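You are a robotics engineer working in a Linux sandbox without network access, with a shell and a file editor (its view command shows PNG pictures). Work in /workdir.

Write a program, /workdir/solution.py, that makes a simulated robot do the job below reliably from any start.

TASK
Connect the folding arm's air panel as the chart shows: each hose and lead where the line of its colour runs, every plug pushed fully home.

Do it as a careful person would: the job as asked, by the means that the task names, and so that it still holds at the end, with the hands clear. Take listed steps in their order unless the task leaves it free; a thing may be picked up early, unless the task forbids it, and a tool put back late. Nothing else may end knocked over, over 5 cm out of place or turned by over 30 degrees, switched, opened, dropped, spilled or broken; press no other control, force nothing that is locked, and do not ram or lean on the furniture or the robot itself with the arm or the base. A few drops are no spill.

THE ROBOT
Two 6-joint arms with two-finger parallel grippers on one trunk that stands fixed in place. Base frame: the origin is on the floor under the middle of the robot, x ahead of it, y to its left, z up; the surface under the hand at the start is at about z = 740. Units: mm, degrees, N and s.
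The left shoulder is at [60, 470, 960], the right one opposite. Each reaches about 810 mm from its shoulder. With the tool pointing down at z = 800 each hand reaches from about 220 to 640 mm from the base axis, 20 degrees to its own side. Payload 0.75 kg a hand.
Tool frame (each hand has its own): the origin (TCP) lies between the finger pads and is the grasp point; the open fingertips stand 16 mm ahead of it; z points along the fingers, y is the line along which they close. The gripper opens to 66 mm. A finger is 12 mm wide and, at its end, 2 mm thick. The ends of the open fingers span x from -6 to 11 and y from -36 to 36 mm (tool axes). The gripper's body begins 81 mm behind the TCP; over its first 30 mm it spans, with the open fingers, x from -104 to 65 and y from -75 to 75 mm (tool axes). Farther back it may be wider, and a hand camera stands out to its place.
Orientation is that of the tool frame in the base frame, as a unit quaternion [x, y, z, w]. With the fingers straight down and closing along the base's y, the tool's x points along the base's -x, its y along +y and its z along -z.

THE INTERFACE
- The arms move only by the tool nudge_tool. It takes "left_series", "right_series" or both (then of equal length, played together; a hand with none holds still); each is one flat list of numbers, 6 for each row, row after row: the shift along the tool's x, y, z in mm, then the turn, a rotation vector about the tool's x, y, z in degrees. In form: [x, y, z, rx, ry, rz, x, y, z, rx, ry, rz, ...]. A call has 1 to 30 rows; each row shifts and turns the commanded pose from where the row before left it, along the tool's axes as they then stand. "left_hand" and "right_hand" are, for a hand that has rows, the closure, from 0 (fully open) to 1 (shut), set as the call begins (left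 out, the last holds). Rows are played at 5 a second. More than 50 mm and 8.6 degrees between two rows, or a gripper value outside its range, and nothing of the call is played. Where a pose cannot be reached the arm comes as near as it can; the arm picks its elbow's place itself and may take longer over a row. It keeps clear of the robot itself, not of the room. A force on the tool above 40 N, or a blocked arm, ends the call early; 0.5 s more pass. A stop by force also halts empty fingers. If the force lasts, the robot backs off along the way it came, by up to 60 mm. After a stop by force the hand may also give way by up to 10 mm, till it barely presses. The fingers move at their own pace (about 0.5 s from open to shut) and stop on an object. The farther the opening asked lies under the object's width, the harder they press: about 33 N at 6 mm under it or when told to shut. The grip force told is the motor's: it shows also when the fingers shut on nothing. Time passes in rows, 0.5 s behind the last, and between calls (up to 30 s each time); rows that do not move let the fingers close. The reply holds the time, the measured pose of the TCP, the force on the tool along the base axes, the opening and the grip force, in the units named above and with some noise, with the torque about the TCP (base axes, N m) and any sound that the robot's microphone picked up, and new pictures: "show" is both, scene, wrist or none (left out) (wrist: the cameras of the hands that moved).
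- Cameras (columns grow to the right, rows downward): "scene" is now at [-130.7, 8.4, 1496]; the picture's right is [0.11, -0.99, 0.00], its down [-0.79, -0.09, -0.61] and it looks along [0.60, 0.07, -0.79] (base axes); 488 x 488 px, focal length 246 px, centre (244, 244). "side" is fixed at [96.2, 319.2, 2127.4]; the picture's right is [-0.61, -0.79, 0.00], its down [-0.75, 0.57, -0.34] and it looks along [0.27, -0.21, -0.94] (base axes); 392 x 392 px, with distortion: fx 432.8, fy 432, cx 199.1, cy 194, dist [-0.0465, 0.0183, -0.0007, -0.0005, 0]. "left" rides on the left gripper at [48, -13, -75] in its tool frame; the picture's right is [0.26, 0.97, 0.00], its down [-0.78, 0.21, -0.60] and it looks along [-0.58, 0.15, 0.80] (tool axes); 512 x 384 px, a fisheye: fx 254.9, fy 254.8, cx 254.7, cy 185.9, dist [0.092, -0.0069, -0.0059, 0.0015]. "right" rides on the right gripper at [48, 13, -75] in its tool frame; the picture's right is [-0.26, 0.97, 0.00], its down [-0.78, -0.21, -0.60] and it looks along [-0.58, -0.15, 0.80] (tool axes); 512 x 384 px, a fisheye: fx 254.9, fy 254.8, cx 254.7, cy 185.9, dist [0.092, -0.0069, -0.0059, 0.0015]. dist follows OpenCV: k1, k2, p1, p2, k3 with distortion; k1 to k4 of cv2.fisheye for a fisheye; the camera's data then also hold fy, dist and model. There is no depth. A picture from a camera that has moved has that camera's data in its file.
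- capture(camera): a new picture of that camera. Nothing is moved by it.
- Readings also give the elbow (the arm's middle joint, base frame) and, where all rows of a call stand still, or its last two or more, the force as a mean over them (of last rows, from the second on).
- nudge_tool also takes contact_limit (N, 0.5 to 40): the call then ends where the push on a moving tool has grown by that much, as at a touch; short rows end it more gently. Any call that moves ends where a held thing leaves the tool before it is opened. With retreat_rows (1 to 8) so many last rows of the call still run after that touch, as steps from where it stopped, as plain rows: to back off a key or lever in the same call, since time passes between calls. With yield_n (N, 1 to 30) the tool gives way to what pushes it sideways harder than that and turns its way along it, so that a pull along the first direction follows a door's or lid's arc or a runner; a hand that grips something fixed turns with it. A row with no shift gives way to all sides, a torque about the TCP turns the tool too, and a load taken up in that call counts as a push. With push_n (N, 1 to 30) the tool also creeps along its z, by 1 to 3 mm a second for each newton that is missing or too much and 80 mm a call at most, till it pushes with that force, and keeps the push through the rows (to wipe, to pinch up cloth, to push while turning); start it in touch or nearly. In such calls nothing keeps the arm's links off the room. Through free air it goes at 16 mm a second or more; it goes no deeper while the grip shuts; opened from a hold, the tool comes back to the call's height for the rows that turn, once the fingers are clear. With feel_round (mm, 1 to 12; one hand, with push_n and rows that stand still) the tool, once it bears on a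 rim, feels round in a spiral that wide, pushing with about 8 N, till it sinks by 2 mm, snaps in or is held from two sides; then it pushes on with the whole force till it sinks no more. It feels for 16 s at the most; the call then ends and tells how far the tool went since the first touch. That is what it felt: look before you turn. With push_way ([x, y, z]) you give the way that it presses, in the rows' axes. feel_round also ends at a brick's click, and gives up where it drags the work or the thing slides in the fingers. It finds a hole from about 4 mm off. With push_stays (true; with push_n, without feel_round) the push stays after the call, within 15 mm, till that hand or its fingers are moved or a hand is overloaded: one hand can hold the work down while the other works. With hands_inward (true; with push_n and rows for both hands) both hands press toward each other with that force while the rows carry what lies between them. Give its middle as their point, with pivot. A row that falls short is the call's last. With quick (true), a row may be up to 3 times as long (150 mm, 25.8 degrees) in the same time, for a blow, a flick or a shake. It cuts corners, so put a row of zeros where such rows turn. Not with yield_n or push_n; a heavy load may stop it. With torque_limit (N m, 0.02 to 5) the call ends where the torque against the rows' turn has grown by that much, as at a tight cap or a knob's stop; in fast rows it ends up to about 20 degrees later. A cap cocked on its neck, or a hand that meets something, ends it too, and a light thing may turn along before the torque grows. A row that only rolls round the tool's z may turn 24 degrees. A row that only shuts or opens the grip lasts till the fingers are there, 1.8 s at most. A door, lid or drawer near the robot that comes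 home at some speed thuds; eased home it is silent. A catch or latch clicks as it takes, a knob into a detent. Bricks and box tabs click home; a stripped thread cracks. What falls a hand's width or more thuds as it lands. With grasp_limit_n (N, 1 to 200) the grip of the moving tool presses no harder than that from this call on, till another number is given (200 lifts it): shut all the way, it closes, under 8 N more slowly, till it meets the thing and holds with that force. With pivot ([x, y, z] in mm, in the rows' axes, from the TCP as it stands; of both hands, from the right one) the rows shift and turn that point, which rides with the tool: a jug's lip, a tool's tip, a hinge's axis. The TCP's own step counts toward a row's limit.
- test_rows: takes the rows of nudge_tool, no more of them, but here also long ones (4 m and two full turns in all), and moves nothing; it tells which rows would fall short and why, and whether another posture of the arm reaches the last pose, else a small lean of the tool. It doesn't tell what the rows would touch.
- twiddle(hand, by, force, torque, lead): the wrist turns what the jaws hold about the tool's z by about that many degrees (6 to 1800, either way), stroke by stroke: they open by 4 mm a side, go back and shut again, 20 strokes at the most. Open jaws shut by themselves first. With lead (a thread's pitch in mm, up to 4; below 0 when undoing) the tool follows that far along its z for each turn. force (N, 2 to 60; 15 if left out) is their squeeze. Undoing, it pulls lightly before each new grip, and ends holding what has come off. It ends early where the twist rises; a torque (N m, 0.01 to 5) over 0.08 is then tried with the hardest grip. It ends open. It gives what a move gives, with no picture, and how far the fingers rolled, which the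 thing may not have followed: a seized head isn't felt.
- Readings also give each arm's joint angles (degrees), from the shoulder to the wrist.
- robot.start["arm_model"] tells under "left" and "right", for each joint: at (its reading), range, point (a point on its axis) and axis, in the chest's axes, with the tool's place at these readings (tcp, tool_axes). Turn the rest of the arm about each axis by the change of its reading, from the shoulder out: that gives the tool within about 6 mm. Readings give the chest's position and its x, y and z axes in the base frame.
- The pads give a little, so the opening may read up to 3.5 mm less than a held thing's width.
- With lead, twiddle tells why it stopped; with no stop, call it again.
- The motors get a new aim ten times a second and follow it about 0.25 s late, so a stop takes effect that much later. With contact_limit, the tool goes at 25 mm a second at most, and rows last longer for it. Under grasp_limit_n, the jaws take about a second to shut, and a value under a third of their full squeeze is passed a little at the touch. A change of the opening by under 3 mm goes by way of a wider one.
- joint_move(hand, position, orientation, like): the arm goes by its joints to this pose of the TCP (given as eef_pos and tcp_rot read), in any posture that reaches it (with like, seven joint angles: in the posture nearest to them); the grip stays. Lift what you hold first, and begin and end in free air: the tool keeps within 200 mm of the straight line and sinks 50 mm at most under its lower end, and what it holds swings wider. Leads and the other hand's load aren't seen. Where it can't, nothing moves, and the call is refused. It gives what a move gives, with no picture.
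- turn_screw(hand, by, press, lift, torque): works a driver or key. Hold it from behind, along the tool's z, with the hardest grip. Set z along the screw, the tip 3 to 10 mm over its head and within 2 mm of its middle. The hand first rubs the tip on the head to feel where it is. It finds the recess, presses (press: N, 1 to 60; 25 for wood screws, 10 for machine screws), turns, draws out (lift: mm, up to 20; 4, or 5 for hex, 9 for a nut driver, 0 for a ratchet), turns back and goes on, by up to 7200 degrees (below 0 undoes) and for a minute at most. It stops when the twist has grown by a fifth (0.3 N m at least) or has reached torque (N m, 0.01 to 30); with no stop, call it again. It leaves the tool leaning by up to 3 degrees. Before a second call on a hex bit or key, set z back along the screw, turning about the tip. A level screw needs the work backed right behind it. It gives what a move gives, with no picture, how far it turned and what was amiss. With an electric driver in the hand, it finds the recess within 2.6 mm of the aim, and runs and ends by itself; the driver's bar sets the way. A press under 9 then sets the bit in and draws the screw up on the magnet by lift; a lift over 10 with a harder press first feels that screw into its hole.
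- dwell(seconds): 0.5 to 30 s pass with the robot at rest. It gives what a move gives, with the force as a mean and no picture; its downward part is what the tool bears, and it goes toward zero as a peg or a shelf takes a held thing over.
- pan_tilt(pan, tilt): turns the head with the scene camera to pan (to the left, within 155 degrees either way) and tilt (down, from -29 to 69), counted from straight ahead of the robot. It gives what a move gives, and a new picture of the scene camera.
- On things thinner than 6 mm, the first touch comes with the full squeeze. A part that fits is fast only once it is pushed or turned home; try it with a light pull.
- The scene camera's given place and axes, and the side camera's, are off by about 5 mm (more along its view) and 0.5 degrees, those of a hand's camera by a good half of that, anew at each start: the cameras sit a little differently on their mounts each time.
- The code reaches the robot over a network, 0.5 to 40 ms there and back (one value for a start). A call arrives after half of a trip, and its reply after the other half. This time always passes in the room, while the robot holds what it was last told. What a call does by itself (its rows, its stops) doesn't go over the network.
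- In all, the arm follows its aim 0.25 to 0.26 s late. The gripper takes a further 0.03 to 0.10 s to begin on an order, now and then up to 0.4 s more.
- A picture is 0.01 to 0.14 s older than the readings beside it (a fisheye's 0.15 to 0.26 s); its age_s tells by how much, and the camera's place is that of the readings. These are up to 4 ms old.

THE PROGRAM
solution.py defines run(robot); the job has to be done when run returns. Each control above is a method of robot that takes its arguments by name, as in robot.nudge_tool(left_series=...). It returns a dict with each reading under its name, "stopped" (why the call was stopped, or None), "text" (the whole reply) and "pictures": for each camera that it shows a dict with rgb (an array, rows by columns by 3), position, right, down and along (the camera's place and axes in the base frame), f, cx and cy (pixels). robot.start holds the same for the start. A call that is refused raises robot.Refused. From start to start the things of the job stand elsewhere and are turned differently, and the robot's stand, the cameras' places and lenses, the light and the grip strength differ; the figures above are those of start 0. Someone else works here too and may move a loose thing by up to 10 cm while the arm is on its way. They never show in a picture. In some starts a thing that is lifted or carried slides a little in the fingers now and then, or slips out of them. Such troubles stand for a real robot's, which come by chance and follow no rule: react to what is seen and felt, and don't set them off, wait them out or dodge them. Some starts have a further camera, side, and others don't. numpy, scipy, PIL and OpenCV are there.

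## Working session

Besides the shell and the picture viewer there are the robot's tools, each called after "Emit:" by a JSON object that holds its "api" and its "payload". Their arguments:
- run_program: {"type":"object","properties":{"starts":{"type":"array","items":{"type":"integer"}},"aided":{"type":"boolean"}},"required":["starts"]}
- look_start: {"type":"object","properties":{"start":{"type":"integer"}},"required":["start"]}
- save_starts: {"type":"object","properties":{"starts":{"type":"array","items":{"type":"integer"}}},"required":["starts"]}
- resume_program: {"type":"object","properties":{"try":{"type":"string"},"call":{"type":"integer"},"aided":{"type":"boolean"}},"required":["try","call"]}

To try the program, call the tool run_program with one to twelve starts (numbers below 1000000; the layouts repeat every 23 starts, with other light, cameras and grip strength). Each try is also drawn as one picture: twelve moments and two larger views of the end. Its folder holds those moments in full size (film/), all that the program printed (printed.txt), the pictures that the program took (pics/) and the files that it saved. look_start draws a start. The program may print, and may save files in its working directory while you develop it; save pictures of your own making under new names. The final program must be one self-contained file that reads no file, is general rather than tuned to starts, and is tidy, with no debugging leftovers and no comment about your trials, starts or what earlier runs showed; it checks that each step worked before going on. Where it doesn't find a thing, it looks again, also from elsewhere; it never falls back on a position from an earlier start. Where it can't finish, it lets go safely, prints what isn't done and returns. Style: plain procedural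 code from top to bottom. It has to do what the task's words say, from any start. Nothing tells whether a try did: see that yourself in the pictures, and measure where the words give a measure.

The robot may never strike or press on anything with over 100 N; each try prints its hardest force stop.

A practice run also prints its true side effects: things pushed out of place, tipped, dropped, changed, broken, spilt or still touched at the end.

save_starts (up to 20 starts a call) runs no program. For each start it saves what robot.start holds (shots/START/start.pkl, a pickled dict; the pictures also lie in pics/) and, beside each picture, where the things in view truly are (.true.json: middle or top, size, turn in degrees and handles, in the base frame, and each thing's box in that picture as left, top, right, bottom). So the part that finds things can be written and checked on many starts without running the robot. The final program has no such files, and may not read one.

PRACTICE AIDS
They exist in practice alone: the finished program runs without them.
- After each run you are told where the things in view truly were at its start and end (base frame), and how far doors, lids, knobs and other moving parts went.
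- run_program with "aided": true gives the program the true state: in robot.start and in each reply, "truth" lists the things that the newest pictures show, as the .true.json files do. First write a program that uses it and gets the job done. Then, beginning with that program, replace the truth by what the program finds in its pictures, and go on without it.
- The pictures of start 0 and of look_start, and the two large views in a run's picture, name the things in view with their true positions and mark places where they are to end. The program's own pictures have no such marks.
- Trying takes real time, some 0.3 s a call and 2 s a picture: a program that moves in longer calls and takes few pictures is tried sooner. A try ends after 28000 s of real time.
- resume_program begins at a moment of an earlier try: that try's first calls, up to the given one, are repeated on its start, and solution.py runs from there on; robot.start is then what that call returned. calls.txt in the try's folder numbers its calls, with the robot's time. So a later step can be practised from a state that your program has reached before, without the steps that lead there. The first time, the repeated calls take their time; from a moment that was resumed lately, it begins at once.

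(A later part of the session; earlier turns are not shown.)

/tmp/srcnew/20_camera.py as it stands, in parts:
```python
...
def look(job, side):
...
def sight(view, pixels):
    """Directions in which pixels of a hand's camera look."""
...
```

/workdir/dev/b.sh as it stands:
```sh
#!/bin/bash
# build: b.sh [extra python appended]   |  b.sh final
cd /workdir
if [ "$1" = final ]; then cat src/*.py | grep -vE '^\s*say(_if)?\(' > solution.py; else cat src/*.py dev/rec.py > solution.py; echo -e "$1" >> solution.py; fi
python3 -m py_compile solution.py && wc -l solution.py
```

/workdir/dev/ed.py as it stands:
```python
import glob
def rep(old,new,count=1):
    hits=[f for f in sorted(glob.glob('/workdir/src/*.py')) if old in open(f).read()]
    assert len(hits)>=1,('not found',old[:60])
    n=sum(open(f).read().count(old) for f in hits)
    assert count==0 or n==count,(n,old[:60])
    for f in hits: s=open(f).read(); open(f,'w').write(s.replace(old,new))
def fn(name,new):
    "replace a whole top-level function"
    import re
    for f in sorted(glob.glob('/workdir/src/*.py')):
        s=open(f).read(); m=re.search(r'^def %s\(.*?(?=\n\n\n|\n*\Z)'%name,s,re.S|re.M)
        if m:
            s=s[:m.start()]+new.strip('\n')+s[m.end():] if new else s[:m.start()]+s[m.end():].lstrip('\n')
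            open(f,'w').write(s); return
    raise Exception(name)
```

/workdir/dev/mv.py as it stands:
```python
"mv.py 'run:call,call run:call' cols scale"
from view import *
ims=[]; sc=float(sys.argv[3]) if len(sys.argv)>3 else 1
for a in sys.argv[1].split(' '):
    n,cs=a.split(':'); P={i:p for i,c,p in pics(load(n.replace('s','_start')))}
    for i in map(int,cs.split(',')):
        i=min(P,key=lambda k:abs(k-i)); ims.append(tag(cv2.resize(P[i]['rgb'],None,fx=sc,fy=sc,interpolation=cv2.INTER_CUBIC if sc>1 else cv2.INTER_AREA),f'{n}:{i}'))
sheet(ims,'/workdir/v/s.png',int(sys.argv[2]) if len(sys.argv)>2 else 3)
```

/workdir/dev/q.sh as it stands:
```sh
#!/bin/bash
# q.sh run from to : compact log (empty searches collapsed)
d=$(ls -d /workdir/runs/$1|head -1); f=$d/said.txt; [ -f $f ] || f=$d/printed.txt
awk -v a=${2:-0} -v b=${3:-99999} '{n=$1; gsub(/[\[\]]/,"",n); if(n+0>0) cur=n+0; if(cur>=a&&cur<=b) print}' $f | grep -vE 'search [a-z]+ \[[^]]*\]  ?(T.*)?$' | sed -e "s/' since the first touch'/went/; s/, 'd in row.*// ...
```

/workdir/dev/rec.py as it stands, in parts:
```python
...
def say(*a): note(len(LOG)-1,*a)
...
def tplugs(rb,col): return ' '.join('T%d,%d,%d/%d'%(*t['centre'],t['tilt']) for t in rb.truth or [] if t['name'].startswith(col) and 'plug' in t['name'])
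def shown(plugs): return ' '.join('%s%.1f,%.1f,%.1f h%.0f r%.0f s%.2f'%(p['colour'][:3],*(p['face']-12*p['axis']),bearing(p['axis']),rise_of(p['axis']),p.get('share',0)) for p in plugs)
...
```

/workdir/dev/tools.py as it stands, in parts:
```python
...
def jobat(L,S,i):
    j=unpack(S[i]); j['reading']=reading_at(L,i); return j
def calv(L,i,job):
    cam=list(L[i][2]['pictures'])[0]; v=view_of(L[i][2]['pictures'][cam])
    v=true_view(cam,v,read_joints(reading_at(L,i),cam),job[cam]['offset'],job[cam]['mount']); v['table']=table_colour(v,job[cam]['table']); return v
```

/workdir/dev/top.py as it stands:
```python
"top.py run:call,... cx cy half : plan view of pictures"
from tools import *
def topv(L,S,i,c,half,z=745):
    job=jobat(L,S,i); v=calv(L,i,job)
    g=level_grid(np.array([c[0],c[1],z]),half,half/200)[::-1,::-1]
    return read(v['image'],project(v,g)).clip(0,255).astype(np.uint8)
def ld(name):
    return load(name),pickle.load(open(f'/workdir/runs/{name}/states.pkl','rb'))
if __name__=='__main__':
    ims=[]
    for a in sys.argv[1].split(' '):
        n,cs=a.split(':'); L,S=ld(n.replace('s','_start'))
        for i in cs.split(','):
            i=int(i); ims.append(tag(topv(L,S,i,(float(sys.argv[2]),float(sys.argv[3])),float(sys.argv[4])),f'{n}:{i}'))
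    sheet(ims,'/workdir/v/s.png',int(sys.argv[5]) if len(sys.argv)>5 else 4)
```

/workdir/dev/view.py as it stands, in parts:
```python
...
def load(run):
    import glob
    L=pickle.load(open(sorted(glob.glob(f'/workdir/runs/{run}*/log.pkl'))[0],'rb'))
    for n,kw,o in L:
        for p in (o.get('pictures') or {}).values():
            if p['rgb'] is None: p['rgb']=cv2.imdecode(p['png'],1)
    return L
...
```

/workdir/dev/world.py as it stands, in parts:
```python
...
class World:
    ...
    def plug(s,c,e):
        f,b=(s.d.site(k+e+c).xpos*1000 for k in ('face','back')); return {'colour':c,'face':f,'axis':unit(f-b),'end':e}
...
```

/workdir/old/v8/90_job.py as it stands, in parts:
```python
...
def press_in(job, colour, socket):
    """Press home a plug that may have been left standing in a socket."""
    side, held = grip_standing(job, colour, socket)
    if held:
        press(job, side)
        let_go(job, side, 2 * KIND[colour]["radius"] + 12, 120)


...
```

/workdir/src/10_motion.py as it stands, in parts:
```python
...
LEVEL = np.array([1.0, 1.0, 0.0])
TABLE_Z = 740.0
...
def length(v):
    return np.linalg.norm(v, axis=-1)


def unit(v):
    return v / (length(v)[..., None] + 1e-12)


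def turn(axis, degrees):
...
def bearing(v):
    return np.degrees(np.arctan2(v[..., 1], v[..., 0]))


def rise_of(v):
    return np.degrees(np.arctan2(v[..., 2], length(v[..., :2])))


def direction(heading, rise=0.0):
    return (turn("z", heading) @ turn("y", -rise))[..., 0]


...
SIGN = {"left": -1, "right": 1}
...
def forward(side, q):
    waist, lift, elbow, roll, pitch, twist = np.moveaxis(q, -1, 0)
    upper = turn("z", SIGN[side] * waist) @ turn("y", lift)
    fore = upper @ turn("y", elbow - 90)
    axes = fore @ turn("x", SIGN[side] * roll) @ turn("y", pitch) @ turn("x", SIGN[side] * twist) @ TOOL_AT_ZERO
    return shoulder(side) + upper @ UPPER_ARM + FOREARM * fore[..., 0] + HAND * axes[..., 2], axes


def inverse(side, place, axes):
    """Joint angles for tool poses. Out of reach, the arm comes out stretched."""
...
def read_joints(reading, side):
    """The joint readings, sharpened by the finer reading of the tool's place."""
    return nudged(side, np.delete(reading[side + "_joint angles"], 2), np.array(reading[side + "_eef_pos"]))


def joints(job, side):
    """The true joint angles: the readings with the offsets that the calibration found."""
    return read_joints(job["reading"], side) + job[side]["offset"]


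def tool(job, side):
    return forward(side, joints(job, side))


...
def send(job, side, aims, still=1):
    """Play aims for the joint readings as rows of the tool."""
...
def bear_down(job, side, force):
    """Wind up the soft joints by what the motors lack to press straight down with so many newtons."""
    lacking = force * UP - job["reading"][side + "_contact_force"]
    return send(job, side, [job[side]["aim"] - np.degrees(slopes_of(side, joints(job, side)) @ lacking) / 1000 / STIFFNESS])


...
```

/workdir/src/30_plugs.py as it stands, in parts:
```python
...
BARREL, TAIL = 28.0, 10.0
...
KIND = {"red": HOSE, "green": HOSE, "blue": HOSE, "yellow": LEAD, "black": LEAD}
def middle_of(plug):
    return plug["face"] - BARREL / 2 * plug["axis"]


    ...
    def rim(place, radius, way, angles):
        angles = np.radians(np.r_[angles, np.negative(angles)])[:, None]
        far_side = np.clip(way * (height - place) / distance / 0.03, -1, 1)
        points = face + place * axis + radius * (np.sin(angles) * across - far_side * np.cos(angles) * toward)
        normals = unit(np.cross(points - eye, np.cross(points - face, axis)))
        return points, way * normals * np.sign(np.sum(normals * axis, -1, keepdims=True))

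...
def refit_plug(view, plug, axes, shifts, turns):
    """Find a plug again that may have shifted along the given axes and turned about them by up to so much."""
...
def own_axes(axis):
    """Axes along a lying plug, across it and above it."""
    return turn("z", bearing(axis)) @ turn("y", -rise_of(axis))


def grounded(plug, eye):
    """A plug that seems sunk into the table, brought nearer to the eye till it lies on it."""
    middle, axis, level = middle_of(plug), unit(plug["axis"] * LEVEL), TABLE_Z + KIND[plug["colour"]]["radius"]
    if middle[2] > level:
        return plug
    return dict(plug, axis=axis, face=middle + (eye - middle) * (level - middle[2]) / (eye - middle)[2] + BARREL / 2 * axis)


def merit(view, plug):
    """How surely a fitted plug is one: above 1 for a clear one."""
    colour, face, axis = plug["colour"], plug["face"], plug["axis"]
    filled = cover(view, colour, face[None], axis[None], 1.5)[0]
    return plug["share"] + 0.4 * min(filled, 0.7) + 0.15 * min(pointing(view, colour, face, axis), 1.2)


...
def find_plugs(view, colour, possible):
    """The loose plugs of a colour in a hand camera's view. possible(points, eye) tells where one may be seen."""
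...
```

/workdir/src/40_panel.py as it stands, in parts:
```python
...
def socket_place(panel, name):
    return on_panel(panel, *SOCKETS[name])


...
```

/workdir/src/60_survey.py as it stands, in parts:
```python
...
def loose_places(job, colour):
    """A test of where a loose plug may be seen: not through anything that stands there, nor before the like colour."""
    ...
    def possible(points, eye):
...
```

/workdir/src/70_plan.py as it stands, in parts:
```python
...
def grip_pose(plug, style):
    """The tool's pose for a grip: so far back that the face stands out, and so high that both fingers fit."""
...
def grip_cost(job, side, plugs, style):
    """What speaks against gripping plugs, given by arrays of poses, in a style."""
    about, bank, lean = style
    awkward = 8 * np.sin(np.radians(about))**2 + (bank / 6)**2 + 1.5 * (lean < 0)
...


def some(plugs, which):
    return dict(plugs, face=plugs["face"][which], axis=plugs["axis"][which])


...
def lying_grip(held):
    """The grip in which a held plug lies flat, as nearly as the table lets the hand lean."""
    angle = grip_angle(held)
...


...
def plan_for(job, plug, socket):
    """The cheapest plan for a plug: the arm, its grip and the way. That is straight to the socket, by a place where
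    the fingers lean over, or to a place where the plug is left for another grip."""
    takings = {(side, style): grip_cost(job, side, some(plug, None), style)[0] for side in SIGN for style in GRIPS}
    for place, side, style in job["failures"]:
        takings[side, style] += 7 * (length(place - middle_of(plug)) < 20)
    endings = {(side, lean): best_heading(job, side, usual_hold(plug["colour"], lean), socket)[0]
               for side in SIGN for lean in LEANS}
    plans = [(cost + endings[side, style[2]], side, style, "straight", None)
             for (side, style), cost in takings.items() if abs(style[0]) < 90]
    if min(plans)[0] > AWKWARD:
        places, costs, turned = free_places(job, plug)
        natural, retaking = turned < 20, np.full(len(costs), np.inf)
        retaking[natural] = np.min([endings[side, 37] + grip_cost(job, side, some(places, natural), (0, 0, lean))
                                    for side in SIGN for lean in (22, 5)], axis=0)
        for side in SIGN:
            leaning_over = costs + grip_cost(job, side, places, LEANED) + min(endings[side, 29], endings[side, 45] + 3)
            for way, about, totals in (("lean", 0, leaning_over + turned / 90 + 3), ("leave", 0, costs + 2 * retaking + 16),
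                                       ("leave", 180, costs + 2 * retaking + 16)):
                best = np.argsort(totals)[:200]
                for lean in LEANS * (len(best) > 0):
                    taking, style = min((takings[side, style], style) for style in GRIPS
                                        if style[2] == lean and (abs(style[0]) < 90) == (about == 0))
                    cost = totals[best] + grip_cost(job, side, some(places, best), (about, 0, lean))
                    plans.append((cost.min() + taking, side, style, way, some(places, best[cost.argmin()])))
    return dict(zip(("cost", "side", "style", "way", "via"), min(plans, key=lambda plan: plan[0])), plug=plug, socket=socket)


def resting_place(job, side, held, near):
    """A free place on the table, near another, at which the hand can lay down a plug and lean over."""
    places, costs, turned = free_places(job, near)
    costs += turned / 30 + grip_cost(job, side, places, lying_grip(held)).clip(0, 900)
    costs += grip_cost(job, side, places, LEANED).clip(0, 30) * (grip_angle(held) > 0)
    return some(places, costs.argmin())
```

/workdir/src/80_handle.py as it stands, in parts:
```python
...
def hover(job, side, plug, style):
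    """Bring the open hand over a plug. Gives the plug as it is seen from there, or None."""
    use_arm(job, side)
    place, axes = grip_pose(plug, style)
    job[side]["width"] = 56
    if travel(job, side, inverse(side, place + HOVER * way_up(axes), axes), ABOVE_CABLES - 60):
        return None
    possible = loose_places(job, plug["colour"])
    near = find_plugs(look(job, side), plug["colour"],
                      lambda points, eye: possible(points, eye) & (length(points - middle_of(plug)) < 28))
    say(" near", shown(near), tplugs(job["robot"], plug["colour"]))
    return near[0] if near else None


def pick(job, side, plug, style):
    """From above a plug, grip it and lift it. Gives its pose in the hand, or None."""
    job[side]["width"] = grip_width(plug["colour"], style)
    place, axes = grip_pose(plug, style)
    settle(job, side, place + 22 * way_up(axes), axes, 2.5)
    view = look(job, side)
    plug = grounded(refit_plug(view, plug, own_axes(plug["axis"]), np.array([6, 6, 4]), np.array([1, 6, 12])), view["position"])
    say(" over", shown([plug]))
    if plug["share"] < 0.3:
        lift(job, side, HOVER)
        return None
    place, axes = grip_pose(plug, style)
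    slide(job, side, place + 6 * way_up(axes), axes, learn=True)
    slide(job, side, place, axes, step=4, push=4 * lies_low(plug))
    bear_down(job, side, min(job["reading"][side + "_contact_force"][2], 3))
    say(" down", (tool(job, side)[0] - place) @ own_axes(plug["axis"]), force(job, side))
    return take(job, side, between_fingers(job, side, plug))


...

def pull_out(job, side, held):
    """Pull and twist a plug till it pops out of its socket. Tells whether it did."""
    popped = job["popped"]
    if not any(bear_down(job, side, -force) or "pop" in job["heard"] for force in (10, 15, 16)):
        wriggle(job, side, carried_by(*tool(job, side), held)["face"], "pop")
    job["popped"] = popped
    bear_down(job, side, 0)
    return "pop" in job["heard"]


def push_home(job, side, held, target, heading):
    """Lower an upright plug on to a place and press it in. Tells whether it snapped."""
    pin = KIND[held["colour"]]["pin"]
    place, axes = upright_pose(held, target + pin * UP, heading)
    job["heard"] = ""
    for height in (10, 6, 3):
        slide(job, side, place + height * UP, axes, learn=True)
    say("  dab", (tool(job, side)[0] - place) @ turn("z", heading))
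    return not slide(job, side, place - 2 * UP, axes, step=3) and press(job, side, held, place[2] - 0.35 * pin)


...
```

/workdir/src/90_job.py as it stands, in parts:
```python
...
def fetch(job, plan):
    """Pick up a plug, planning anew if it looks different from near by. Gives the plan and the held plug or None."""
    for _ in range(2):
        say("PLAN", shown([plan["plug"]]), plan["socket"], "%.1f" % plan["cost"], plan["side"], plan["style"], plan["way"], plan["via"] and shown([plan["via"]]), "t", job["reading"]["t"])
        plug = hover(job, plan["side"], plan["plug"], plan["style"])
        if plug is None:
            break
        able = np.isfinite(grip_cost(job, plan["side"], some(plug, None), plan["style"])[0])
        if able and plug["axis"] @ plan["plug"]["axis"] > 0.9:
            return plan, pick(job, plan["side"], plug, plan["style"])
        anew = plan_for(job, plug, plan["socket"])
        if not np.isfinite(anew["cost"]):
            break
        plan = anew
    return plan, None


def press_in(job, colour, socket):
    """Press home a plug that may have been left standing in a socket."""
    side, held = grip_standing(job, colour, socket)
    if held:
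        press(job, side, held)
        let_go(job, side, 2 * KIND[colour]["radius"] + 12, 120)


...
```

View /workdir/v/s.png

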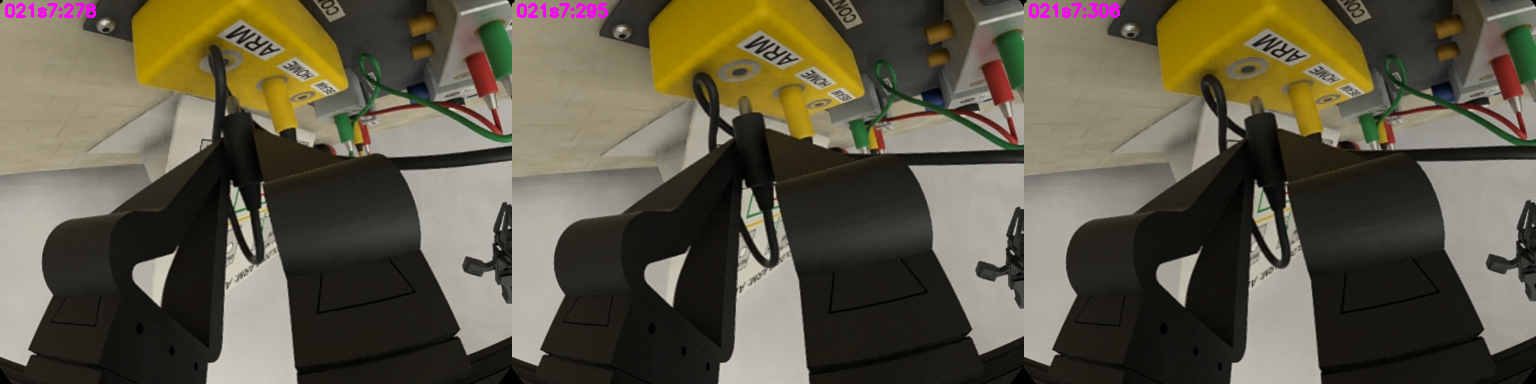

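```bash
cd /workdir/dev; cat > e.py <<'EOF'
from ed import *
fn('wriggle','')
fn('press','''
def press(job, side, rim=np.inf):
    """Push a plug harder and harder till it snaps home, unless the tool stays above a rim. Tells whether it snapped."""
    for force in (9, 13, 16, 19, 22, 25, 28, 31):
        stop = bear_down(job, side, force)
        say("   push", force, "%.1f" % (tool(job, side)[0][2] - min(rim, 800)), job["reading"][side + "_contact_force"], job["heard"][-12:])
        if stop or "snap" in job["heard"] or (force > 14 and tool(job, side)[0][2] > rim):
            break
    bear_down(job, side, 0)
    return "snap" in job["heard"]
''')
fn('pull_out','''
def pull_out(job, side, face):
    """Pull at a plug, and twist it to and fro about its face, till it pops out. Tells whether it did."""
    popped = job["popped"]
    stop = any(bear_down(job, side, -force) or "pop" in job["heard"] for force in (10, 15, 16))
    q, aim, (place, axes) = joints(job, side), job[side]["aim"], tool(job, side)
    for twist in turn("z", np.array([8, -8] * 5 + [0])):
        if stop or "pop" in job["heard"]:
            break
        stop = send(job, side, [aim + inverse(side, face + twist @ (place - face), twist @ axes) - q])
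        say("   twist", "%.1f" % (tool(job, side)[0][2] - place[2]), job["reading"][side + "_contact_force"], job["heard"][-12:])
    job["popped"] = popped
    return "pop" in job["heard"]
''')
rep('and press(job, side, held, place[2] - 0.35 * pin)','and press(job, side, place[2] - 0.35 * pin)')
rep('press(job, side, held)','press(job, side)',2)
rep('pull_out(job, side, held):','pull_out(job, side, socket_place(job["panel"], socket)):')
fn('grounded','''
def grounded(plug, eye):
    """A plug that seems sunk into the table, brought nearer to the eye till it lies on it: flat, or on its pin."""
    kind, middle = KIND[plug["colour"]], middle_of(plug)
    axis = plug["axis"] if rise_of(plug["axis"]) < -15 else unit(plug["axis"] * LEVEL)
    level = TABLE_Z + max(kind["radius"], kind["tip"] - (BARREL / 2 + kind["pin"]) * axis[2])
    if middle[2] > level:
        return plug
    return dict(plug, axis=axis, face=middle + (eye - middle) * (level - middle[2]) / (eye - middle)[2] + BARREL / 2 * axis)
''')
EOF
python3 e.py; cat view.py | head -60; sed -n 1,40p t39.py
```

```text
import sys,pickle,cv2,numpy as np
def load(run):
    import glob
    L=pickle.load(open(sorted(glob.glob(f'/workdir/runs/{run}*/log.pkl'))[0],'rb'))
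    for n,kw,o in L:
        for p in (o.get('pictures') or {}).values():
            if p['rgb'] is None: p['rgb']=cv2.imdecode(p['png'],1)
    return L
def pics(L):
    return [(i,c,p) for i,(n,kw,o) in enumerate(L) for c,p in o.get('pictures',{}).items()]
def sheet(ims,out,cols=3):
    h=max(i.shape[0] for i in ims); w=max(i.shape[1] for i in ims)
    rows=(len(ims)+cols-1)//cols; S=np.zeros((rows*h,cols*w,3),np.uint8)
    for k,im in enumerate(ims): S[k//cols*h:k//cols*h+im.shape[0],k%cols*w:k%cols*w+im.shape[1]]=im
    cv2.imwrite(out,S[:,:,::-1])
def tag(im,t):
    im=np.ascontiguousarray(im).copy(); cv2.putText(im,str(t),(4,16),0,0.55,(255,0,255),2); return im
if __name__=='__main__':
    L=load(sys.argv[1]); P=pics(L)
    sel=[int(a) for a in sys.argv[2].split(',')] if ',' in sys.argv[2] else range(*[int(a) for a in sys.argv[2].split(':')])
    sc=float(sys.argv[4]) if len(sys.argv)>4 else 1
    sheet([tag(cv2.resize(p['rgb'],None,fx=sc,fy=sc,interpolation=cv2.INTER_CUBIC if sc>1 else cv2.INTER_AREA),f'{i}{c[0]}') for i,c,p in P if i in sel],'/workdir/v/s.png',int(sys.argv[3]) if len(sys.argv)>3 else 3)
from top import *
np.set_printoptions(precision=1,suppress=True,linewidth=170)
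L,S=ld('021_start15'); side='left'
for i in list(range(651,657))+list(range(418,424))+list(range(662,667)):
    r=L[i][2]; q=read_joints(r,side); F=np.array(r[side+'_contact_force']); M=np.array(r[side+'_torque'])
    p,a=forward(side,q); P,A=forward(side,q+0.01*np.eye(6)); Jv=np.degrees((P-p)/0.01)/1000; Jw=spin_of(A@a.T)/0.01
    aim=S[i][side]['aim']
    print(i,'lag',aim-q,'K*lag',(aim-q)*STIFFNESS,'tau',-(Jv@F+Jw@M),'d',forward(side,aim)[0]-p)
print(L[656][2]['text'][:400])
```

```bash
cd /workdir/dev; sed -n 1,30p top.py; ls ../runs | tr '\n' ' '; nproc
```

```text
"top.py run:call,... cx cy half : plan view of pictures"
from tools import *
def topv(L,S,i,c,half,z=745):
    job=jobat(L,S,i); v=calv(L,i,job)
    g=level_grid(np.array([c[0],c[1],z]),half,half/200)[::-1,::-1]
    return read(v['image'],project(v,g)).clip(0,255).astype(np.uint8)
def ld(name):
    return load(name),pickle.load(open(f'/workdir/runs/{name}/states.pkl','rb'))
if __name__=='__main__':
    ims=[]
    for a in sys.argv[1].split(' '):
        n,cs=a.split(':'); L,S=ld(n.replace('s','_start'))
        for i in cs.split(','):
            i=int(i); ims.append(tag(topv(L,S,i,(float(sys.argv[2]),float(sys.argv[3])),float(sys.argv[4])),f'{n}:{i}'))
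    sheet(ims,'/workdir/v/s.png',int(sys.argv[5]) if len(sys.argv)>5 else 4)
003_start0 004_start0 005_start0 006_start0 007_start0 008_start0 009_start0 010_start0 011_start0 011_start3 012_start0 012_start15 012_start3 013_start0 014_start0 015_start0 016_start0 017_start0 017_start16 017_start21 017_start3 017_start5 017_start9 018_start1 018_start12 018_start15 018_start17 018_start20 018_start4 018_start5 018_start8 019_start8 020_start8 021_start10 021_start15 021_start17 021_start2 021_start20 021_start22 021_start5 021_start6 021_start7 021_start8 022_start15 023_start7 2
```

```bash
cd /workdir/dev; cat tools.py; cat > t40.py <<'EOF'
"hover fits versus truth"
from top import *
import re,glob,sys
np.set_printoptions(precision=1,suppress=True,linewidth=170)
D=[]
for d in sorted(glob.glob('/workdir/runs/021_*')+glob.glob('/workdir/runs/018_*')):
    name=d.split('/')[-1]; L,S=ld(name); plan=None
    for l in open(d+'/said.txt'):
        m=re.match(r'(\d+) PLAN ([a-z]{3})([-\d.]+),([-\d.]+),([-\d.]+) h(-?\d+) r(-?\d+) s([\d.]+)',l)
        if m:
            col=[c for c in KIND if c.startswith(m[2])][0]; ax=direction(float(m[6]),float(m[7]))
            plan=dict(colour=col,axis=ax,face=np.array([float(m[k]) for k in (3,4,5)])+12*ax,share=float(m[8]))
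        m=re.match(r'(\d+)  near',l)
        if m:
            i=int(m[1]); job=jobat(L,S,i); v=calv(L,i,job)
            T=[t for t in L[i][2].get('truth') or [] if t['name'].startswith(col) and 'plug' in t['name'] and length(np.array(t['centre'])-middle_of(plan))<30]
            if T:
                t=min(T,key=lambda t:length(np.array(t['centre'])-middle_of(plan)))
                v={k:x for k,x in v.items() if k not in ('rgb','png')}; v['image']=np.uint8(v['image'])
                D.append((name,i,v,plan,t,{k:job[k] for k in ('panel','chart','home')}))
pickle.dump(D,open('/tmp/hov.pkl','wb')); print(len(D),sum(abs(d[4]['tilt']-90)>8 for d in D))
EOF
./b.sh; python3 t40.py
```

```text
import sys,pickle,glob,os
sys.path.insert(0,'/workdir/dev')
from view import load,pics,sheet,tag
for _f in sorted(glob.glob('/workdir/src/*.py')): exec(compile(open(_f).read(),_f,'exec'))
exec(open('/workdir/dev/rec.py').read())
np.set_printoptions(precision=2,suppress=True,linewidth=170)
def loadn(n,k=0): return load(sorted(os.path.basename(d) for d in glob.glob(f'/workdir/runs/{int(n):03d}*'))[k])
def getv(L,i,cam=None,table=None):
    P=L[i][2]['pictures']; v=view_of(P[cam] if cam else list(P.values())[0])
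    v['table']=table_colour(v,np.array([190.,175,150])) if table is None else table
    return v
def reading_at(L,i):
    while 'left_eef_pos' not in L[i][2]: i-=1
    return L[i][2]
def toolat(L,i,side): return tool({'reading':reading_at(L,i)},side)
def draw_plug(v,col,face,axis,half=50,z=4):
    pts,_=outline(v['position'],face,axis,KIND[col]); uv=project(v,pts); c=project(v,face-8*axis).astype(int)
    o=c-half; M=np.array([[z,0,-o[0]*z],[0,z,-o[1]*z]],float)
    im=cv2.warpAffine(v['rgb'],M,(2*half*z,2*half*z),flags=cv2.INTER_CUBIC)
    sp,_,f=find_edges(v,col,face,axis,2)
    for u,s,k in zip(uv,sp,f):
        cv2.circle(im,tuple(((u-o)*z).round().astype(int).tolist()),1,(255,255,255) if k and np.linalg.norm(u-s)<0.9 else (255,0,255),-1)
    cv2.circle(im,tuple(((project(v,face+KIND[col]['pin']*axis)-o)*z).round().astype(int).tolist()),2,(0,255,255),-1)
    return im
def states(n,k=0): return pickle.load(open(sorted(glob.glob(f'/workdir/runs/{int(n):03d}*'))[k]+'/states.pkl','rb'))
def jobat(L,S,i):
    j=unpack(S[i]); j['reading']=reading_at(L,i); return j
def calv(L,i,job):
    cam=list(L[i][2]['pictures'])[0]; v=view_of(L[i][2]['pictures'][cam])
    v=true_view(cam,v,read_joints(reading_at(L,i),cam),job[cam]['offset'],job[cam]['mount']); v['table']=table_colour(v,job[cam]['table']); return v
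1543 solution.py
253 47
```

```bash
cd /workdir/dev; cat > t41.py <<'EOF'
from tools import *
import time
from multiprocessing import Pool
D=pickle.load(open('/tmp/hov.pkl','rb'))
def fit_loose(view, plug):
    """The best of fits to a plug that lies flat, and to one that its cable holds up on its pin."""
    kind,eye,middle,fits=KIND[plug['colour']],view['position'],middle_of(plug),[]
    for rise in (0,-12,-24,-36):
        axis=direction(bearing(plug['axis']),rise)
        level = TABLE_Z + max(kind["radius"], kind["tip"] - (BARREL / 2 + kind["pin"]) * axis[2])
        z=max(level,middle[2]-4)
        guess=dict(plug,axis=axis,face=middle+(eye-middle)*(z-middle[2])/(eye-middle)[2]+BARREL/2*axis)
        fits.append(refit_plug(view,guess,own_axes(axis),np.array([6,6,3]),np.array([1,5,16])))
    return fits
def one(d):
    name,i,v,plan,t,job=d; v=dict(v,image=np.float32(v['image'])); poss=loose_places(job,plan['colour'])
    near=find_plugs(v,plan['colour'],lambda p,e: poss(p,e)&(length(p-middle_of(plan))<28))
    t0=time.time()
    a=near[0] if near else None
    pri=refit_plug(v,plan,own_axes(plan['axis']),np.array([8,8,4]),np.array([1,12,16])); pri['merit']=merit(v,pri)
    F=fit_loose(v,a or plan)
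    for f in F: f['merit']=merit(v,f)
    return name,i,t,plan,a,pri,F,time.time()-t0
if __name__=='__main__':
    R=Pool(2).map(one,D); pickle.dump(R,open('/tmp/hovr.pkl','wb'))
EOF
time python3 t41.py
cat > t42.py <<'EOF'
from tools import *
R=pickle.load(open('/tmp/hovr.pkl','rb'))
def err(p,t): return (length(p['face']-12*p['axis']-t['centre']),abs(rise_of(p['axis'])-(t['tilt']-90)))
def rep(nm,ch):
    for lab,sel in (('flat',lambda t:abs(t['tilt']-90)<=8),('tilted',lambda t:abs(t['tilt']-90)>8)):
        C=[(ch(r),r[2]) for r in R if sel(r[2])]; E=np.array([err(p,t) for p,t in C if p]); 
        print(nm,lab,len(C),'none',sum(p is None for p,t in C),'pos',np.percentile(E[:,0],[50,90,100]).round(1),'rise',np.percentile(E[:,1],[50,90,100]).round(0),'rise>12:',(E[:,1]>12).sum(),'pos>8',(E[:,0]>8).sum())
rep('now',lambda r:r[4])
for pen in (0,0.002,0.004):
    def ch(r):
        C=[c for c in [r[4]]+r[6] if c]; b=max(C,key=lambda c:c['share']-pen*abs(rise_of(c['axis'])))
        return b if r[4] or b['merit']>0.85 else None
    rep('multi%.3f'%pen,ch)
def ch(r):
    C=[c for c in [r[4],r[5]] if c]; b=max(C,key=lambda c:c['share']-0.002*abs(rise_of(c['axis'])))
    return b if r[4] or b['merit']>0.85 else None
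rep('prior',ch)
print(np.mean([r[7] for r in R]))
EOF
python3 t42.py
```

```text
now flat 206 none 4 pos [ 5.9 10.9 30. ] rise [ 1.  2. 35.] rise>12: 2 pos>8 60
now tilted 47 none 8 pos [ 8.7 10.9 12.3] rise [11. 30. 42.] rise>12: 19 pos>8 22
multi0.000 flat 206 none 1 pos [ 5.9 11.  29.8] rise [1. 4. 8.] rise>12: 0 pos>8 60
multi0.000 tilted 47 none 2 pos [ 7.7  9.8 13.7] rise [ 1. 11. 42.] rise>12: 5 pos>8 19
multi0.002 flat 206 none 1 pos [ 5.9 11.  29.8] rise [1. 4. 8.] rise>12: 0 pos>8 60
multi0.002 tilted 47 none 2 pos [ 7.7  9.8 13.7] rise [ 1. 18. 50.] rise>12: 5 pos>8 19
multi0.004 flat 206 none 1 pos [ 5.9 11.  29.8] rise [1. 3. 9.] rise>12: 0 pos>8 60
multi0.004 tilted 47 none 2 pos [ 7.8  9.8 13.7] rise [ 1. 37. 50.] rise>12: 7 pos>8 21
prior flat 206 none 0 pos [ 5.9 11.1 19.4] rise [ 1.  4. 18.] rise>12: 2 pos>8 60
prior tilted 47 none 2 pos [ 8.  10.1 13. ] rise [ 2. 36. 42.] rise>12: 7 pos>8 22
0.12427657300775702
real	0m39.407s
user	1m15.593s
sys	0m1.391s
```

```bash
cd /workdir/dev; cat >> t42.py <<'EOF'
for r in R:
    C=[c for c in [r[4]]+r[6] if c]; b=max(C,key=lambda c:c['share']-0.001*abs(rise_of(c['axis'])))
    e=err(b,r[2])
    if e[1]>8 or e[0]>13 or not r[4]: print(r[0][2:],r[1],r[2]['centre'],r[2]['tilt'],'|',shown([r[4]]) if r[4] else None,'|',shown([b]),'m%.2f'%b['merit'])
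EOF
python3 t42.py | tail -n +12 | cut -c1-170
```

```text
8_start1 50 [702.0, 305.0, 746.0] 90 | yel708.7,286.8,746.9 h-61 r1 s0.82 | yel708.8,286.9,747.0 h-61 r2 s0.84 m1.30
8_start1 102 [378.0, 35.0, 747.0] 90 | yel379.7,24.8,745.0 h-92 r-0 s0.65 | yel380.0,25.4,742.1 h-91 r-8 s0.67 m1.13
8_start1 314 [533.0, 337.0, 747.0] 90 | red537.0,323.1,746.6 h-78 r0 s0.78 | red537.0,323.1,746.4 h-78 r0 s0.78 m1.24
8_start1 345 [586.0, 421.0, 748.0] 90 | red594.2,409.4,748.6 h109 r1 s0.79 | red594.2,409.4,748.8 h109 r1 s0.80 m1.26
8_start12 262 [557.0, -247.0, 747.0] 90 | bla544.8,-256.9,745.4 h-134 r-0 s0.76 | bla544.9,-256.9,744.9 h-134 r-1 s0.76 m1.22
8_start15 410 [514.0, 74.0, 760.0] 59 | None | red511.5,76.0,759.7 h165 r-32 s0.73 m1.19
8_start20 245 [579.0, 250.0, 797.0] 2 | None | red585.0,256.3,792.3 h142 r-32 s0.34 m0.53
8_start20 512 [440.0, -98.0, 747.0] 90 | None | bla440.7,-97.4,750.5 h-177 r-19 s0.33 m0.58
8_start20 516 [440.0, -98.0, 747.0] 90 | None | bla440.0,-91.7,745.2 h168 r-4 s0.85 m1.31
8_start20 612 [440.0, -98.0, 747.0] 90 | None | bla439.6,-92.3,744.7 h168 r-5 s0.82 m1.28
8_start20 634 [440.0, -98.0, 747.0] 90 | None | bla439.6,-93.4,745.7 h168 r-1 s0.86 m1.31
1_start15 113 [339.0, -13.0, 752.0] 64 | yel329.6,-15.3,744.4 h-142 r-27 s0.70 | yel329.5,-15.2,742.3 h-143 r-24 s0.73 m1.19
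1_start15 184 [336.0, -4.0, 752.0] 63 | yel326.8,-6.1,748.8 h-147 r-27 s0.72 | yel326.5,-5.8,743.1 h-147 r-25 s0.77 m1.23
1_start15 371 [555.0, 68.0, 782.0] 42 | None | red549.7,72.6,785.2 h113 r-24 s0.57 m1.03
1_start15 387 [555.0, 68.0, 782.0] 42 | None | red550.3,69.5,786.1 h127 r-4 s0.53 m0.98
1_start15 391 [555.0, 68.0, 782.0] 42 | None | red551.0,70.1,781.2 h115 r-36 s0.59 m1.05
1_start15 395 [555.0, 68.0, 782.0] 42 | None | red550.2,70.1,783.0 h127 r-8 s0.50 m0.96
1_start15 411 [555.0, 68.0, 782.0] 42 | red547.9,71.1,787.3 h126 r-8 s0.54 | red551.3,69.6,780.2 h116 r-39 s0.65 m1.11
1_start15 413 [555.0, 68.0, 782.0] 42 | None | red549.0,70.8,785.8 h123 r-6 s0.53 m0.99
1_start20 80 [550.0, 399.0, 747.0] 90 | yel545.6,412.8,746.5 h132 r-1 s0.86 | yel545.7,412.8,746.2 h132 r-2 s0.87 m1.33
1_start20 208 [546.0, 454.0, 748.0] 90 | red542.1,466.8,747.8 h124 r1 s0.78 | red542.1,466.8,747.9 h124 r1 s0.78 m1.24
1_start22 498 [393.0, -8.0, 755.0] 60 | None | blu401.4,-6.9,747.7 h145 r-3 s0.24 m0.36
1_start5 51 [689.0, 328.0, 746.0] 90 | yel693.0,327.4,745.0 h-110 r-1 s0.78 | yel693.3,327.7,743.5 h-109 r-8 s0.83 m1.29
1_start6 254 [512.0, -232.0, 747.0] 89 | bla540.7,-223.1,747.1 h-27 r3 s0.72 | bla540.5,-223.1,747.6 h-27 r5 s0.76 m1.22
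```

```bash
cd /workdir/dev; cat > e.py <<'EOF'
from ed import *
fn('grounded','''
def resting_height(plug):
    """The height of a plug's middle where it touches the table with its barrel or its pin."""
    kind = KIND[plug["colour"]]
    return TABLE_Z + max(kind["radius"], kind["tip"] - (BARREL / 2 + kind["pin"]) * plug["axis"][2])


def at_height(plug, eye, z):
    """A plug brought to a height along the line of sight."""
    ray = eye - middle_of(plug)
    return dict(plug, face=plug["face"] + ray * (z - middle_of(plug)[2]) / ray[2])


def with_rise(plug, rise):
    axis = direction(bearing(plug["axis"]), rise)
    return dict(plug, axis=axis, face=middle_of(plug) + BARREL / 2 * axis)


def grounded(plug, eye):
    """A plug that seems sunk into the table, brought nearer to the eye till it lies on it: flat, or on its pin."""
    lying = plug if rise_of(plug["axis"]) < -15 else with_rise(plug, 0.0)
    return plug if middle_of(plug)[2] > resting_height(lying) else at_height(lying, eye, resting_height(lying))


def refit_loose(view, plug):
    """Find a loose plug again, whether it lies flat or its cable holds its tail up."""
    fits = []
    for rise in (0.0, -12.0, -24.0, -36.0):
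        guess = with_rise(plug, rise)
        guess = at_height(guess, view["position"], max(resting_height(guess), middle_of(plug)[2] - 4))
        fits.append(refit_plug(view, guess, own_axes(guess["axis"]), np.array([6, 6, 3]), np.array([1, 5, 16])))
    return max(fits, key=lambda fit: fit["share"] - 0.001 * abs(rise_of(fit["axis"])))
''')
rep('''    possible = loose_places(job, plug["colour"])
    near = find_plugs(look(job, side), plug["colour"],
                      lambda points, eye: possible(points, eye) & (length(points - middle_of(plug)) < 28))
    say(" near", shown(near), tplugs(job["robot"], plug["colour"]))
    return near[0] if near else None
''','''    view, possible = look(job, side), loose_places(job, plug["colour"])
    near = find_plugs(view, plug["colour"], lambda points, eye: possible(points, eye) & (length(points - middle_of(plug)) < 28))
    plug = refit_loose(view, (near + [plug])[0])
    say(" near", shown([plug] * bool(near or merit(view, plug) > 1)), tplugs(job["robot"], plug["colour"]))
    return grounded(plug, view["position"]) if near or merit(view, plug) > 1 else None
''')
rep('''    for _ in range(2):
        say("PLAN"''','''    for alike in (0.9, 0.7):
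        say("PLAN"''')
rep('plan["plug"]["axis"] > 0.9:','plan["plug"]["axis"] > alike:')
EOF
python3 e.py; ./q.sh 021_start6 0 999 200 | grep -m1 -B3 -A32 -E "PLAN red.* A " | grep -vE "settle|push|socket" | cut -c1-170
```

```text
 [195] None {'heard': 'snap'}
201 search red [544. 368. 740.] red724.7,365.1,746.9 h26 r-2 s0.59 T717,356,747/90 T579,200,796/2
201 PLAN red724.7,365.1,746.9 h26 r-2 s0.59 A 12.5 left (-38, -12, 37) straight None t 309.7
201 travel left [ 4. 49. 69. 35. 24. 149.] 23 room 7
204 near red724.3,360.7,748.6 h27 r-0 s0.81 T717,356,747/90 T579,200,796/2
208 over red723.4,361.4,748.9 h27 r0 s0.81
211 down [0.3 0.6 0. ] F[-6. 0. 6.]
214 held along 17.8 perp -9.9 y 0.7 a 47.1 s0.68 o13.4 T710,354,791/92 Ta48
 [216] the force on the tool passed its limit at 40 N (the readings are from {' in row 17 (left hand)': 'the force on the tool passed its limit at 40 N (the readings are 
 [217] None {'heard': 'pop'}
225 set down [ 1.6 -0.3 1.9] F[-8. 3. 8.] T605,377,748/86 T605,329,748/90
228 held along 18.5 perp -7.1 y -0.0 a 42.9 s0.70 o14.8 T604,374,747/90 Ta42
228 held along 18.5 perp -7.1 y -0.0 a 42.8 s0.70 o14.8 T604,374,747/90 Ta42
229 caged F[ 6. -1. 0.]
232 held along 21.4 perp -5.2 y 0.3 a 43.5 s0.75 o13.8 T600,371,791/89 Ta43
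232 plug in A left cost 1.0 -8.0
234 held along 21.6 perp -6.4 y 1.3 a 44.4 s0.64 o13.6 T459,24,851/2
236 held along 21.7 perp -6.7 y 1.2 a 47.5 s0.66 o13.6 T459,24,824/1
239 dab [ 0.4 -0.6 2.7]
 [244] None {'heard': 'snap'}
252 search black [ 542. -236. 740.] bla523.2,-231.9,746.8 h-54 r-2 s0.71 bla540.1,-221.5,747.0 h-27 r2 s0.65 T528,-222,748/96 T512,-232,747/89
252 PLAN bla523.2,-231.9,746.8 h-54 r-2 s0.71 COIL 2.6 right (20, 0, 45) straight None t 409.8
254 near bla540.7,-223.1,747.1 h-27 r3 s0.72 bla523.7,-233.4,747.6 h-55 r-0 s0.71 T528,-222,748/96 T512,-232,747/89
254 PLAN bla540.7,-223.1,747.1 h-27 r3 s0.72 COIL 1.8 right (0, 0, 37) straight None t 415.6
256 near bla540.2,-223.0,746.8 h-27 r3 s0.63 T528,-222,748/96 T512,-232,747/89
258 over bla539.9,-222.8,748.5 h-27 r5 s0.68
261 down [2.6 5.1 7.2] F[1. 2. 4.]
264 held along 21.6 perp -13.4 y 0.7 a 51.2 s0.63 o11.2 T528,-221,793/93 Ta51
```

```bash
cd /workdir/dev; cat > t43.py <<'EOF'
from top import *
L,S=ld('021_start6'); side='left'
for i in range(213,226):
    n,kw,o=L[i]
    if 'left_eef_pos' in o:
        q=read_joints(o,side); p,a=forward(side,q)
        print(i,n,len(kw.get('left_series',[]))//6,q.round(),p.round(),'z-axis',a[:,2].round(2),np.round(o['left_contact_force']),o['left_opening'],o.get('heard',''))
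print(L[216][2]['text'][:330])
EOF
python3 t43.py; python3 mv.py "021s6:201,204,214,228" 4 0.75
```

```text
213 nudge_tool 4 [  7.  51.  72.  39.  19. 142.] [706. 353. 798.] z-axis [ 0.64 -0.28 -0.72] [ 8. -1. -5.] 13.4 
215 nudge_tool 30 [13. 41. 77. -3. 33. 46.] [649. 334. 832.] z-axis [ 0.48 -0.09 -0.87] [  8. -18.  -9.] 13.8 
216 nudge_tool 30 [ 23.  40.  79. -23.  39.  -1.] [615. 293. 829.] z-axis [ 0.47  0.07 -0.88] [ 1. -8. -3.] 13.6 
217 nudge_tool 30 [ 7. 41. 75. 15. 28. 85.] [685. 369. 862.] z-axis [ 0.58 -0.2  -0.79] [-8.  1.  0.] 13.6 pop
218 nudge_tool 18 [  5.  50.  71.  39.  20. 142.] [714. 364. 815.] z-axis [ 0.65 -0.28 -0.7 ] [-7. -1.  2.] 13.8 
219 nudge_tool 5 [  5.  45.  68.  29.  26. 152.] [719. 373. 873.] z-axis [ 0.66 -0.27 -0.7 ] [ 0.  0. -4.] 13.8 
220 joint_move 0 [  5.  45.  69.  29.  26. 151.] [719. 374. 873.] z-axis [ 0.66 -0.27 -0.7 ] [ 6. -0. -0.] 13.8 
221 nudge_tool 30 [10. 34. 75. -9. 37. 51.] [666. 377. 910.] z-axis [ 0.57 -0.01 -0.82] [ 7. -1. -2.] 13.6 
222 nudge_tool 30 [ 20.  35.  84. -46.  48. -51.] [617. 377. 877.] z-axis [ 0.52  0.38 -0.77] [-0.  0.  2.] 13.8 
223 nudge_tool 9 [ 23.  43.  84. -57.  50. -77.] [603. 377. 809.] z-axis [ 0.48  0.5  -0.73] [-7.  3.  2.] 13.8 
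224 nudge_tool 4 [ 23.  49.  84. -60.  48. -72.] [603. 377. 768.] z-axis [ 0.48  0.5  -0.72] [-6.  2.  2.] 13.8 
225 nudge_tool 5 [ 23.  50.  83. -61.  48. -70.] [605. 377. 760.] z-axis [ 0.48  0.5  -0.72] [-8.  3.  8.] 13.8 
t: 340.5
left_eef_pos: [615.4, 292.8, 829.4]
left_tcp_rot: [0.319, 0.916, 0.115, 0.214]
left_contact_force: [0.9, -8.1, -2.7]
left_torque: [0.43, -0.04, 0.65]
left_opening: 13.6
left_grasp_force: 30.4
left_joint angles: [22.5, 40.1, 0.0, 79.0, -23.2, 38.8, -0.6]
left_elbow: [280.1, 379.0, 1151.1]
right_eef_pos: [324.0, -470.9, 1
```

View /workdir/v/s.png

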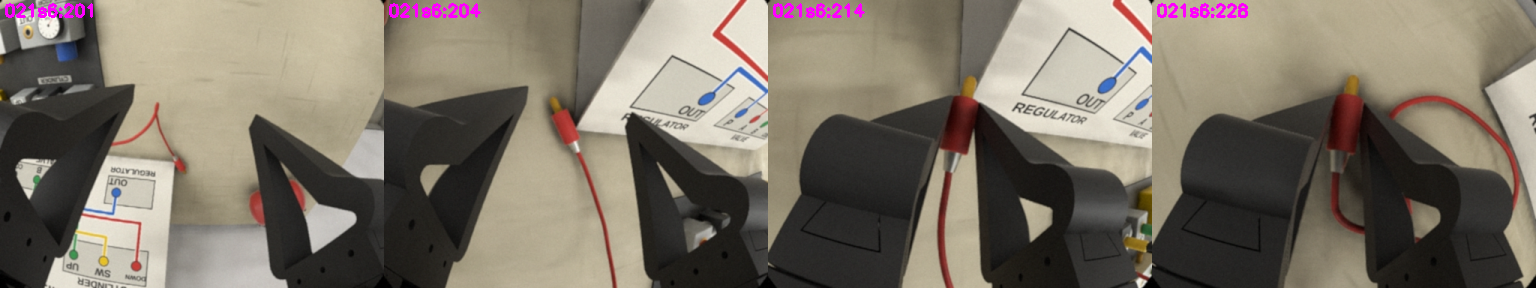

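```bash
cd /workdir/dev; cat > e.py <<'EOF'
from ed import *
rep('''def some(plugs, which):''','''def winding(side, q, plugs, style):
    """What speaks against carrying a plug from a posture to places: the more the wrist turns, the more cable it winds up."""
    change = inverse(side, *grip_pose(plugs, style)) - q
    return ((change[..., 3] + change[..., 5]) / 150)**4


def some(plugs, which):''')
rep('''                    cost = totals[best] + grip_cost(job, side, some(places, best), (about, 0, lean))
''','''                    there = some(places, best), (about, 0, lean)
                    cost = totals[best] + grip_cost(job, side, *there) + winding(side, inverse(side, *grip_pose(plug, style)), *there)
''')
rep('''    costs += turned / 30 + grip_cost(job, side, places, lying_grip(held)).clip(0, 900)
''','''    costs += grip_cost(job, side, places, lying_grip(held)).clip(0, 900)
    costs += turned / 30 + winding(side, joints(job, side), places, lying_grip(held))
''')
EOF
python3 e.py; ./b.sh; cat > t44.py <<'EOF'
from top import *
# wrist turns while holding, over all runs
for d in sorted(glob.glob('/workdir/runs/021_*')):
    L,S=ld(d.split('/')[-1]); out=[]
    for side in SIGN:
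        w=[];
        for i,(n,kw,o) in enumerate(L):
            if side+'_opening' not in o: continue
            if o[side+'_opening']<15.5:
                q=read_joints(o,side); w.append((i,q[3]+q[5]))
            elif w:
                a=np.array(w); out.append((int(a[0,0]),int(np.ptp(a[:,1])))); w=[]
    print(d[-7:],' '.join('%d:%d'%x for x in sorted(out)))
EOF
python3 t44.py
```

```text
1574 solution.py
start10 57:113 89:133 118:176 163:97 173:116 198:125 229:84 271:32 325:82 355:144 387:67 420:51
start15 56:122 87:43 123:11 158:12 196:141 234:149 272:114 301:92 342:2 418:16 471:89 502:16 533:59 563:19 609:2 651:1
start17 56:128 89:105 99:5 118:159 147:181 182:107 210:86 242:9 273:115 305:92 334:146 359:43 385:19 417:183
_start2 55:111 85:78 114:164 149:107 177:85 208:105 238:71 276:89 305:49 336:28
start20 56:105 86:66 117:171 151:130 182:90 216:101 247:98 278:94 329:61 367:69
start22 57:120 93:252 116:125 153:187 190:141 305:81 335:99 365:86 395:97 438:62 468:51 510:77
_start5 58:106 88:37 106:16 137:180 173:33 200:94 231:25 263:95 294:139 346:74 376:36
_start6 55:102 86:128 115:143 149:127 178:76 212:315 230:164 262:176 301:11 331:98 362:36 398:54
_start7 56:106 88:88 117:168 150:130 181:118 212:172 242:96 272:85 332:64 363:20
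_start8 55:101 87:109 117:127 162:66 190:77 220:111 250:93 281:26 314:98 346:16
```

```bash
cd /workdir; mkdir -p old/v9; cp src/*.py old/v9/; dev/b.sh
```

```text
1574 solution.py
```

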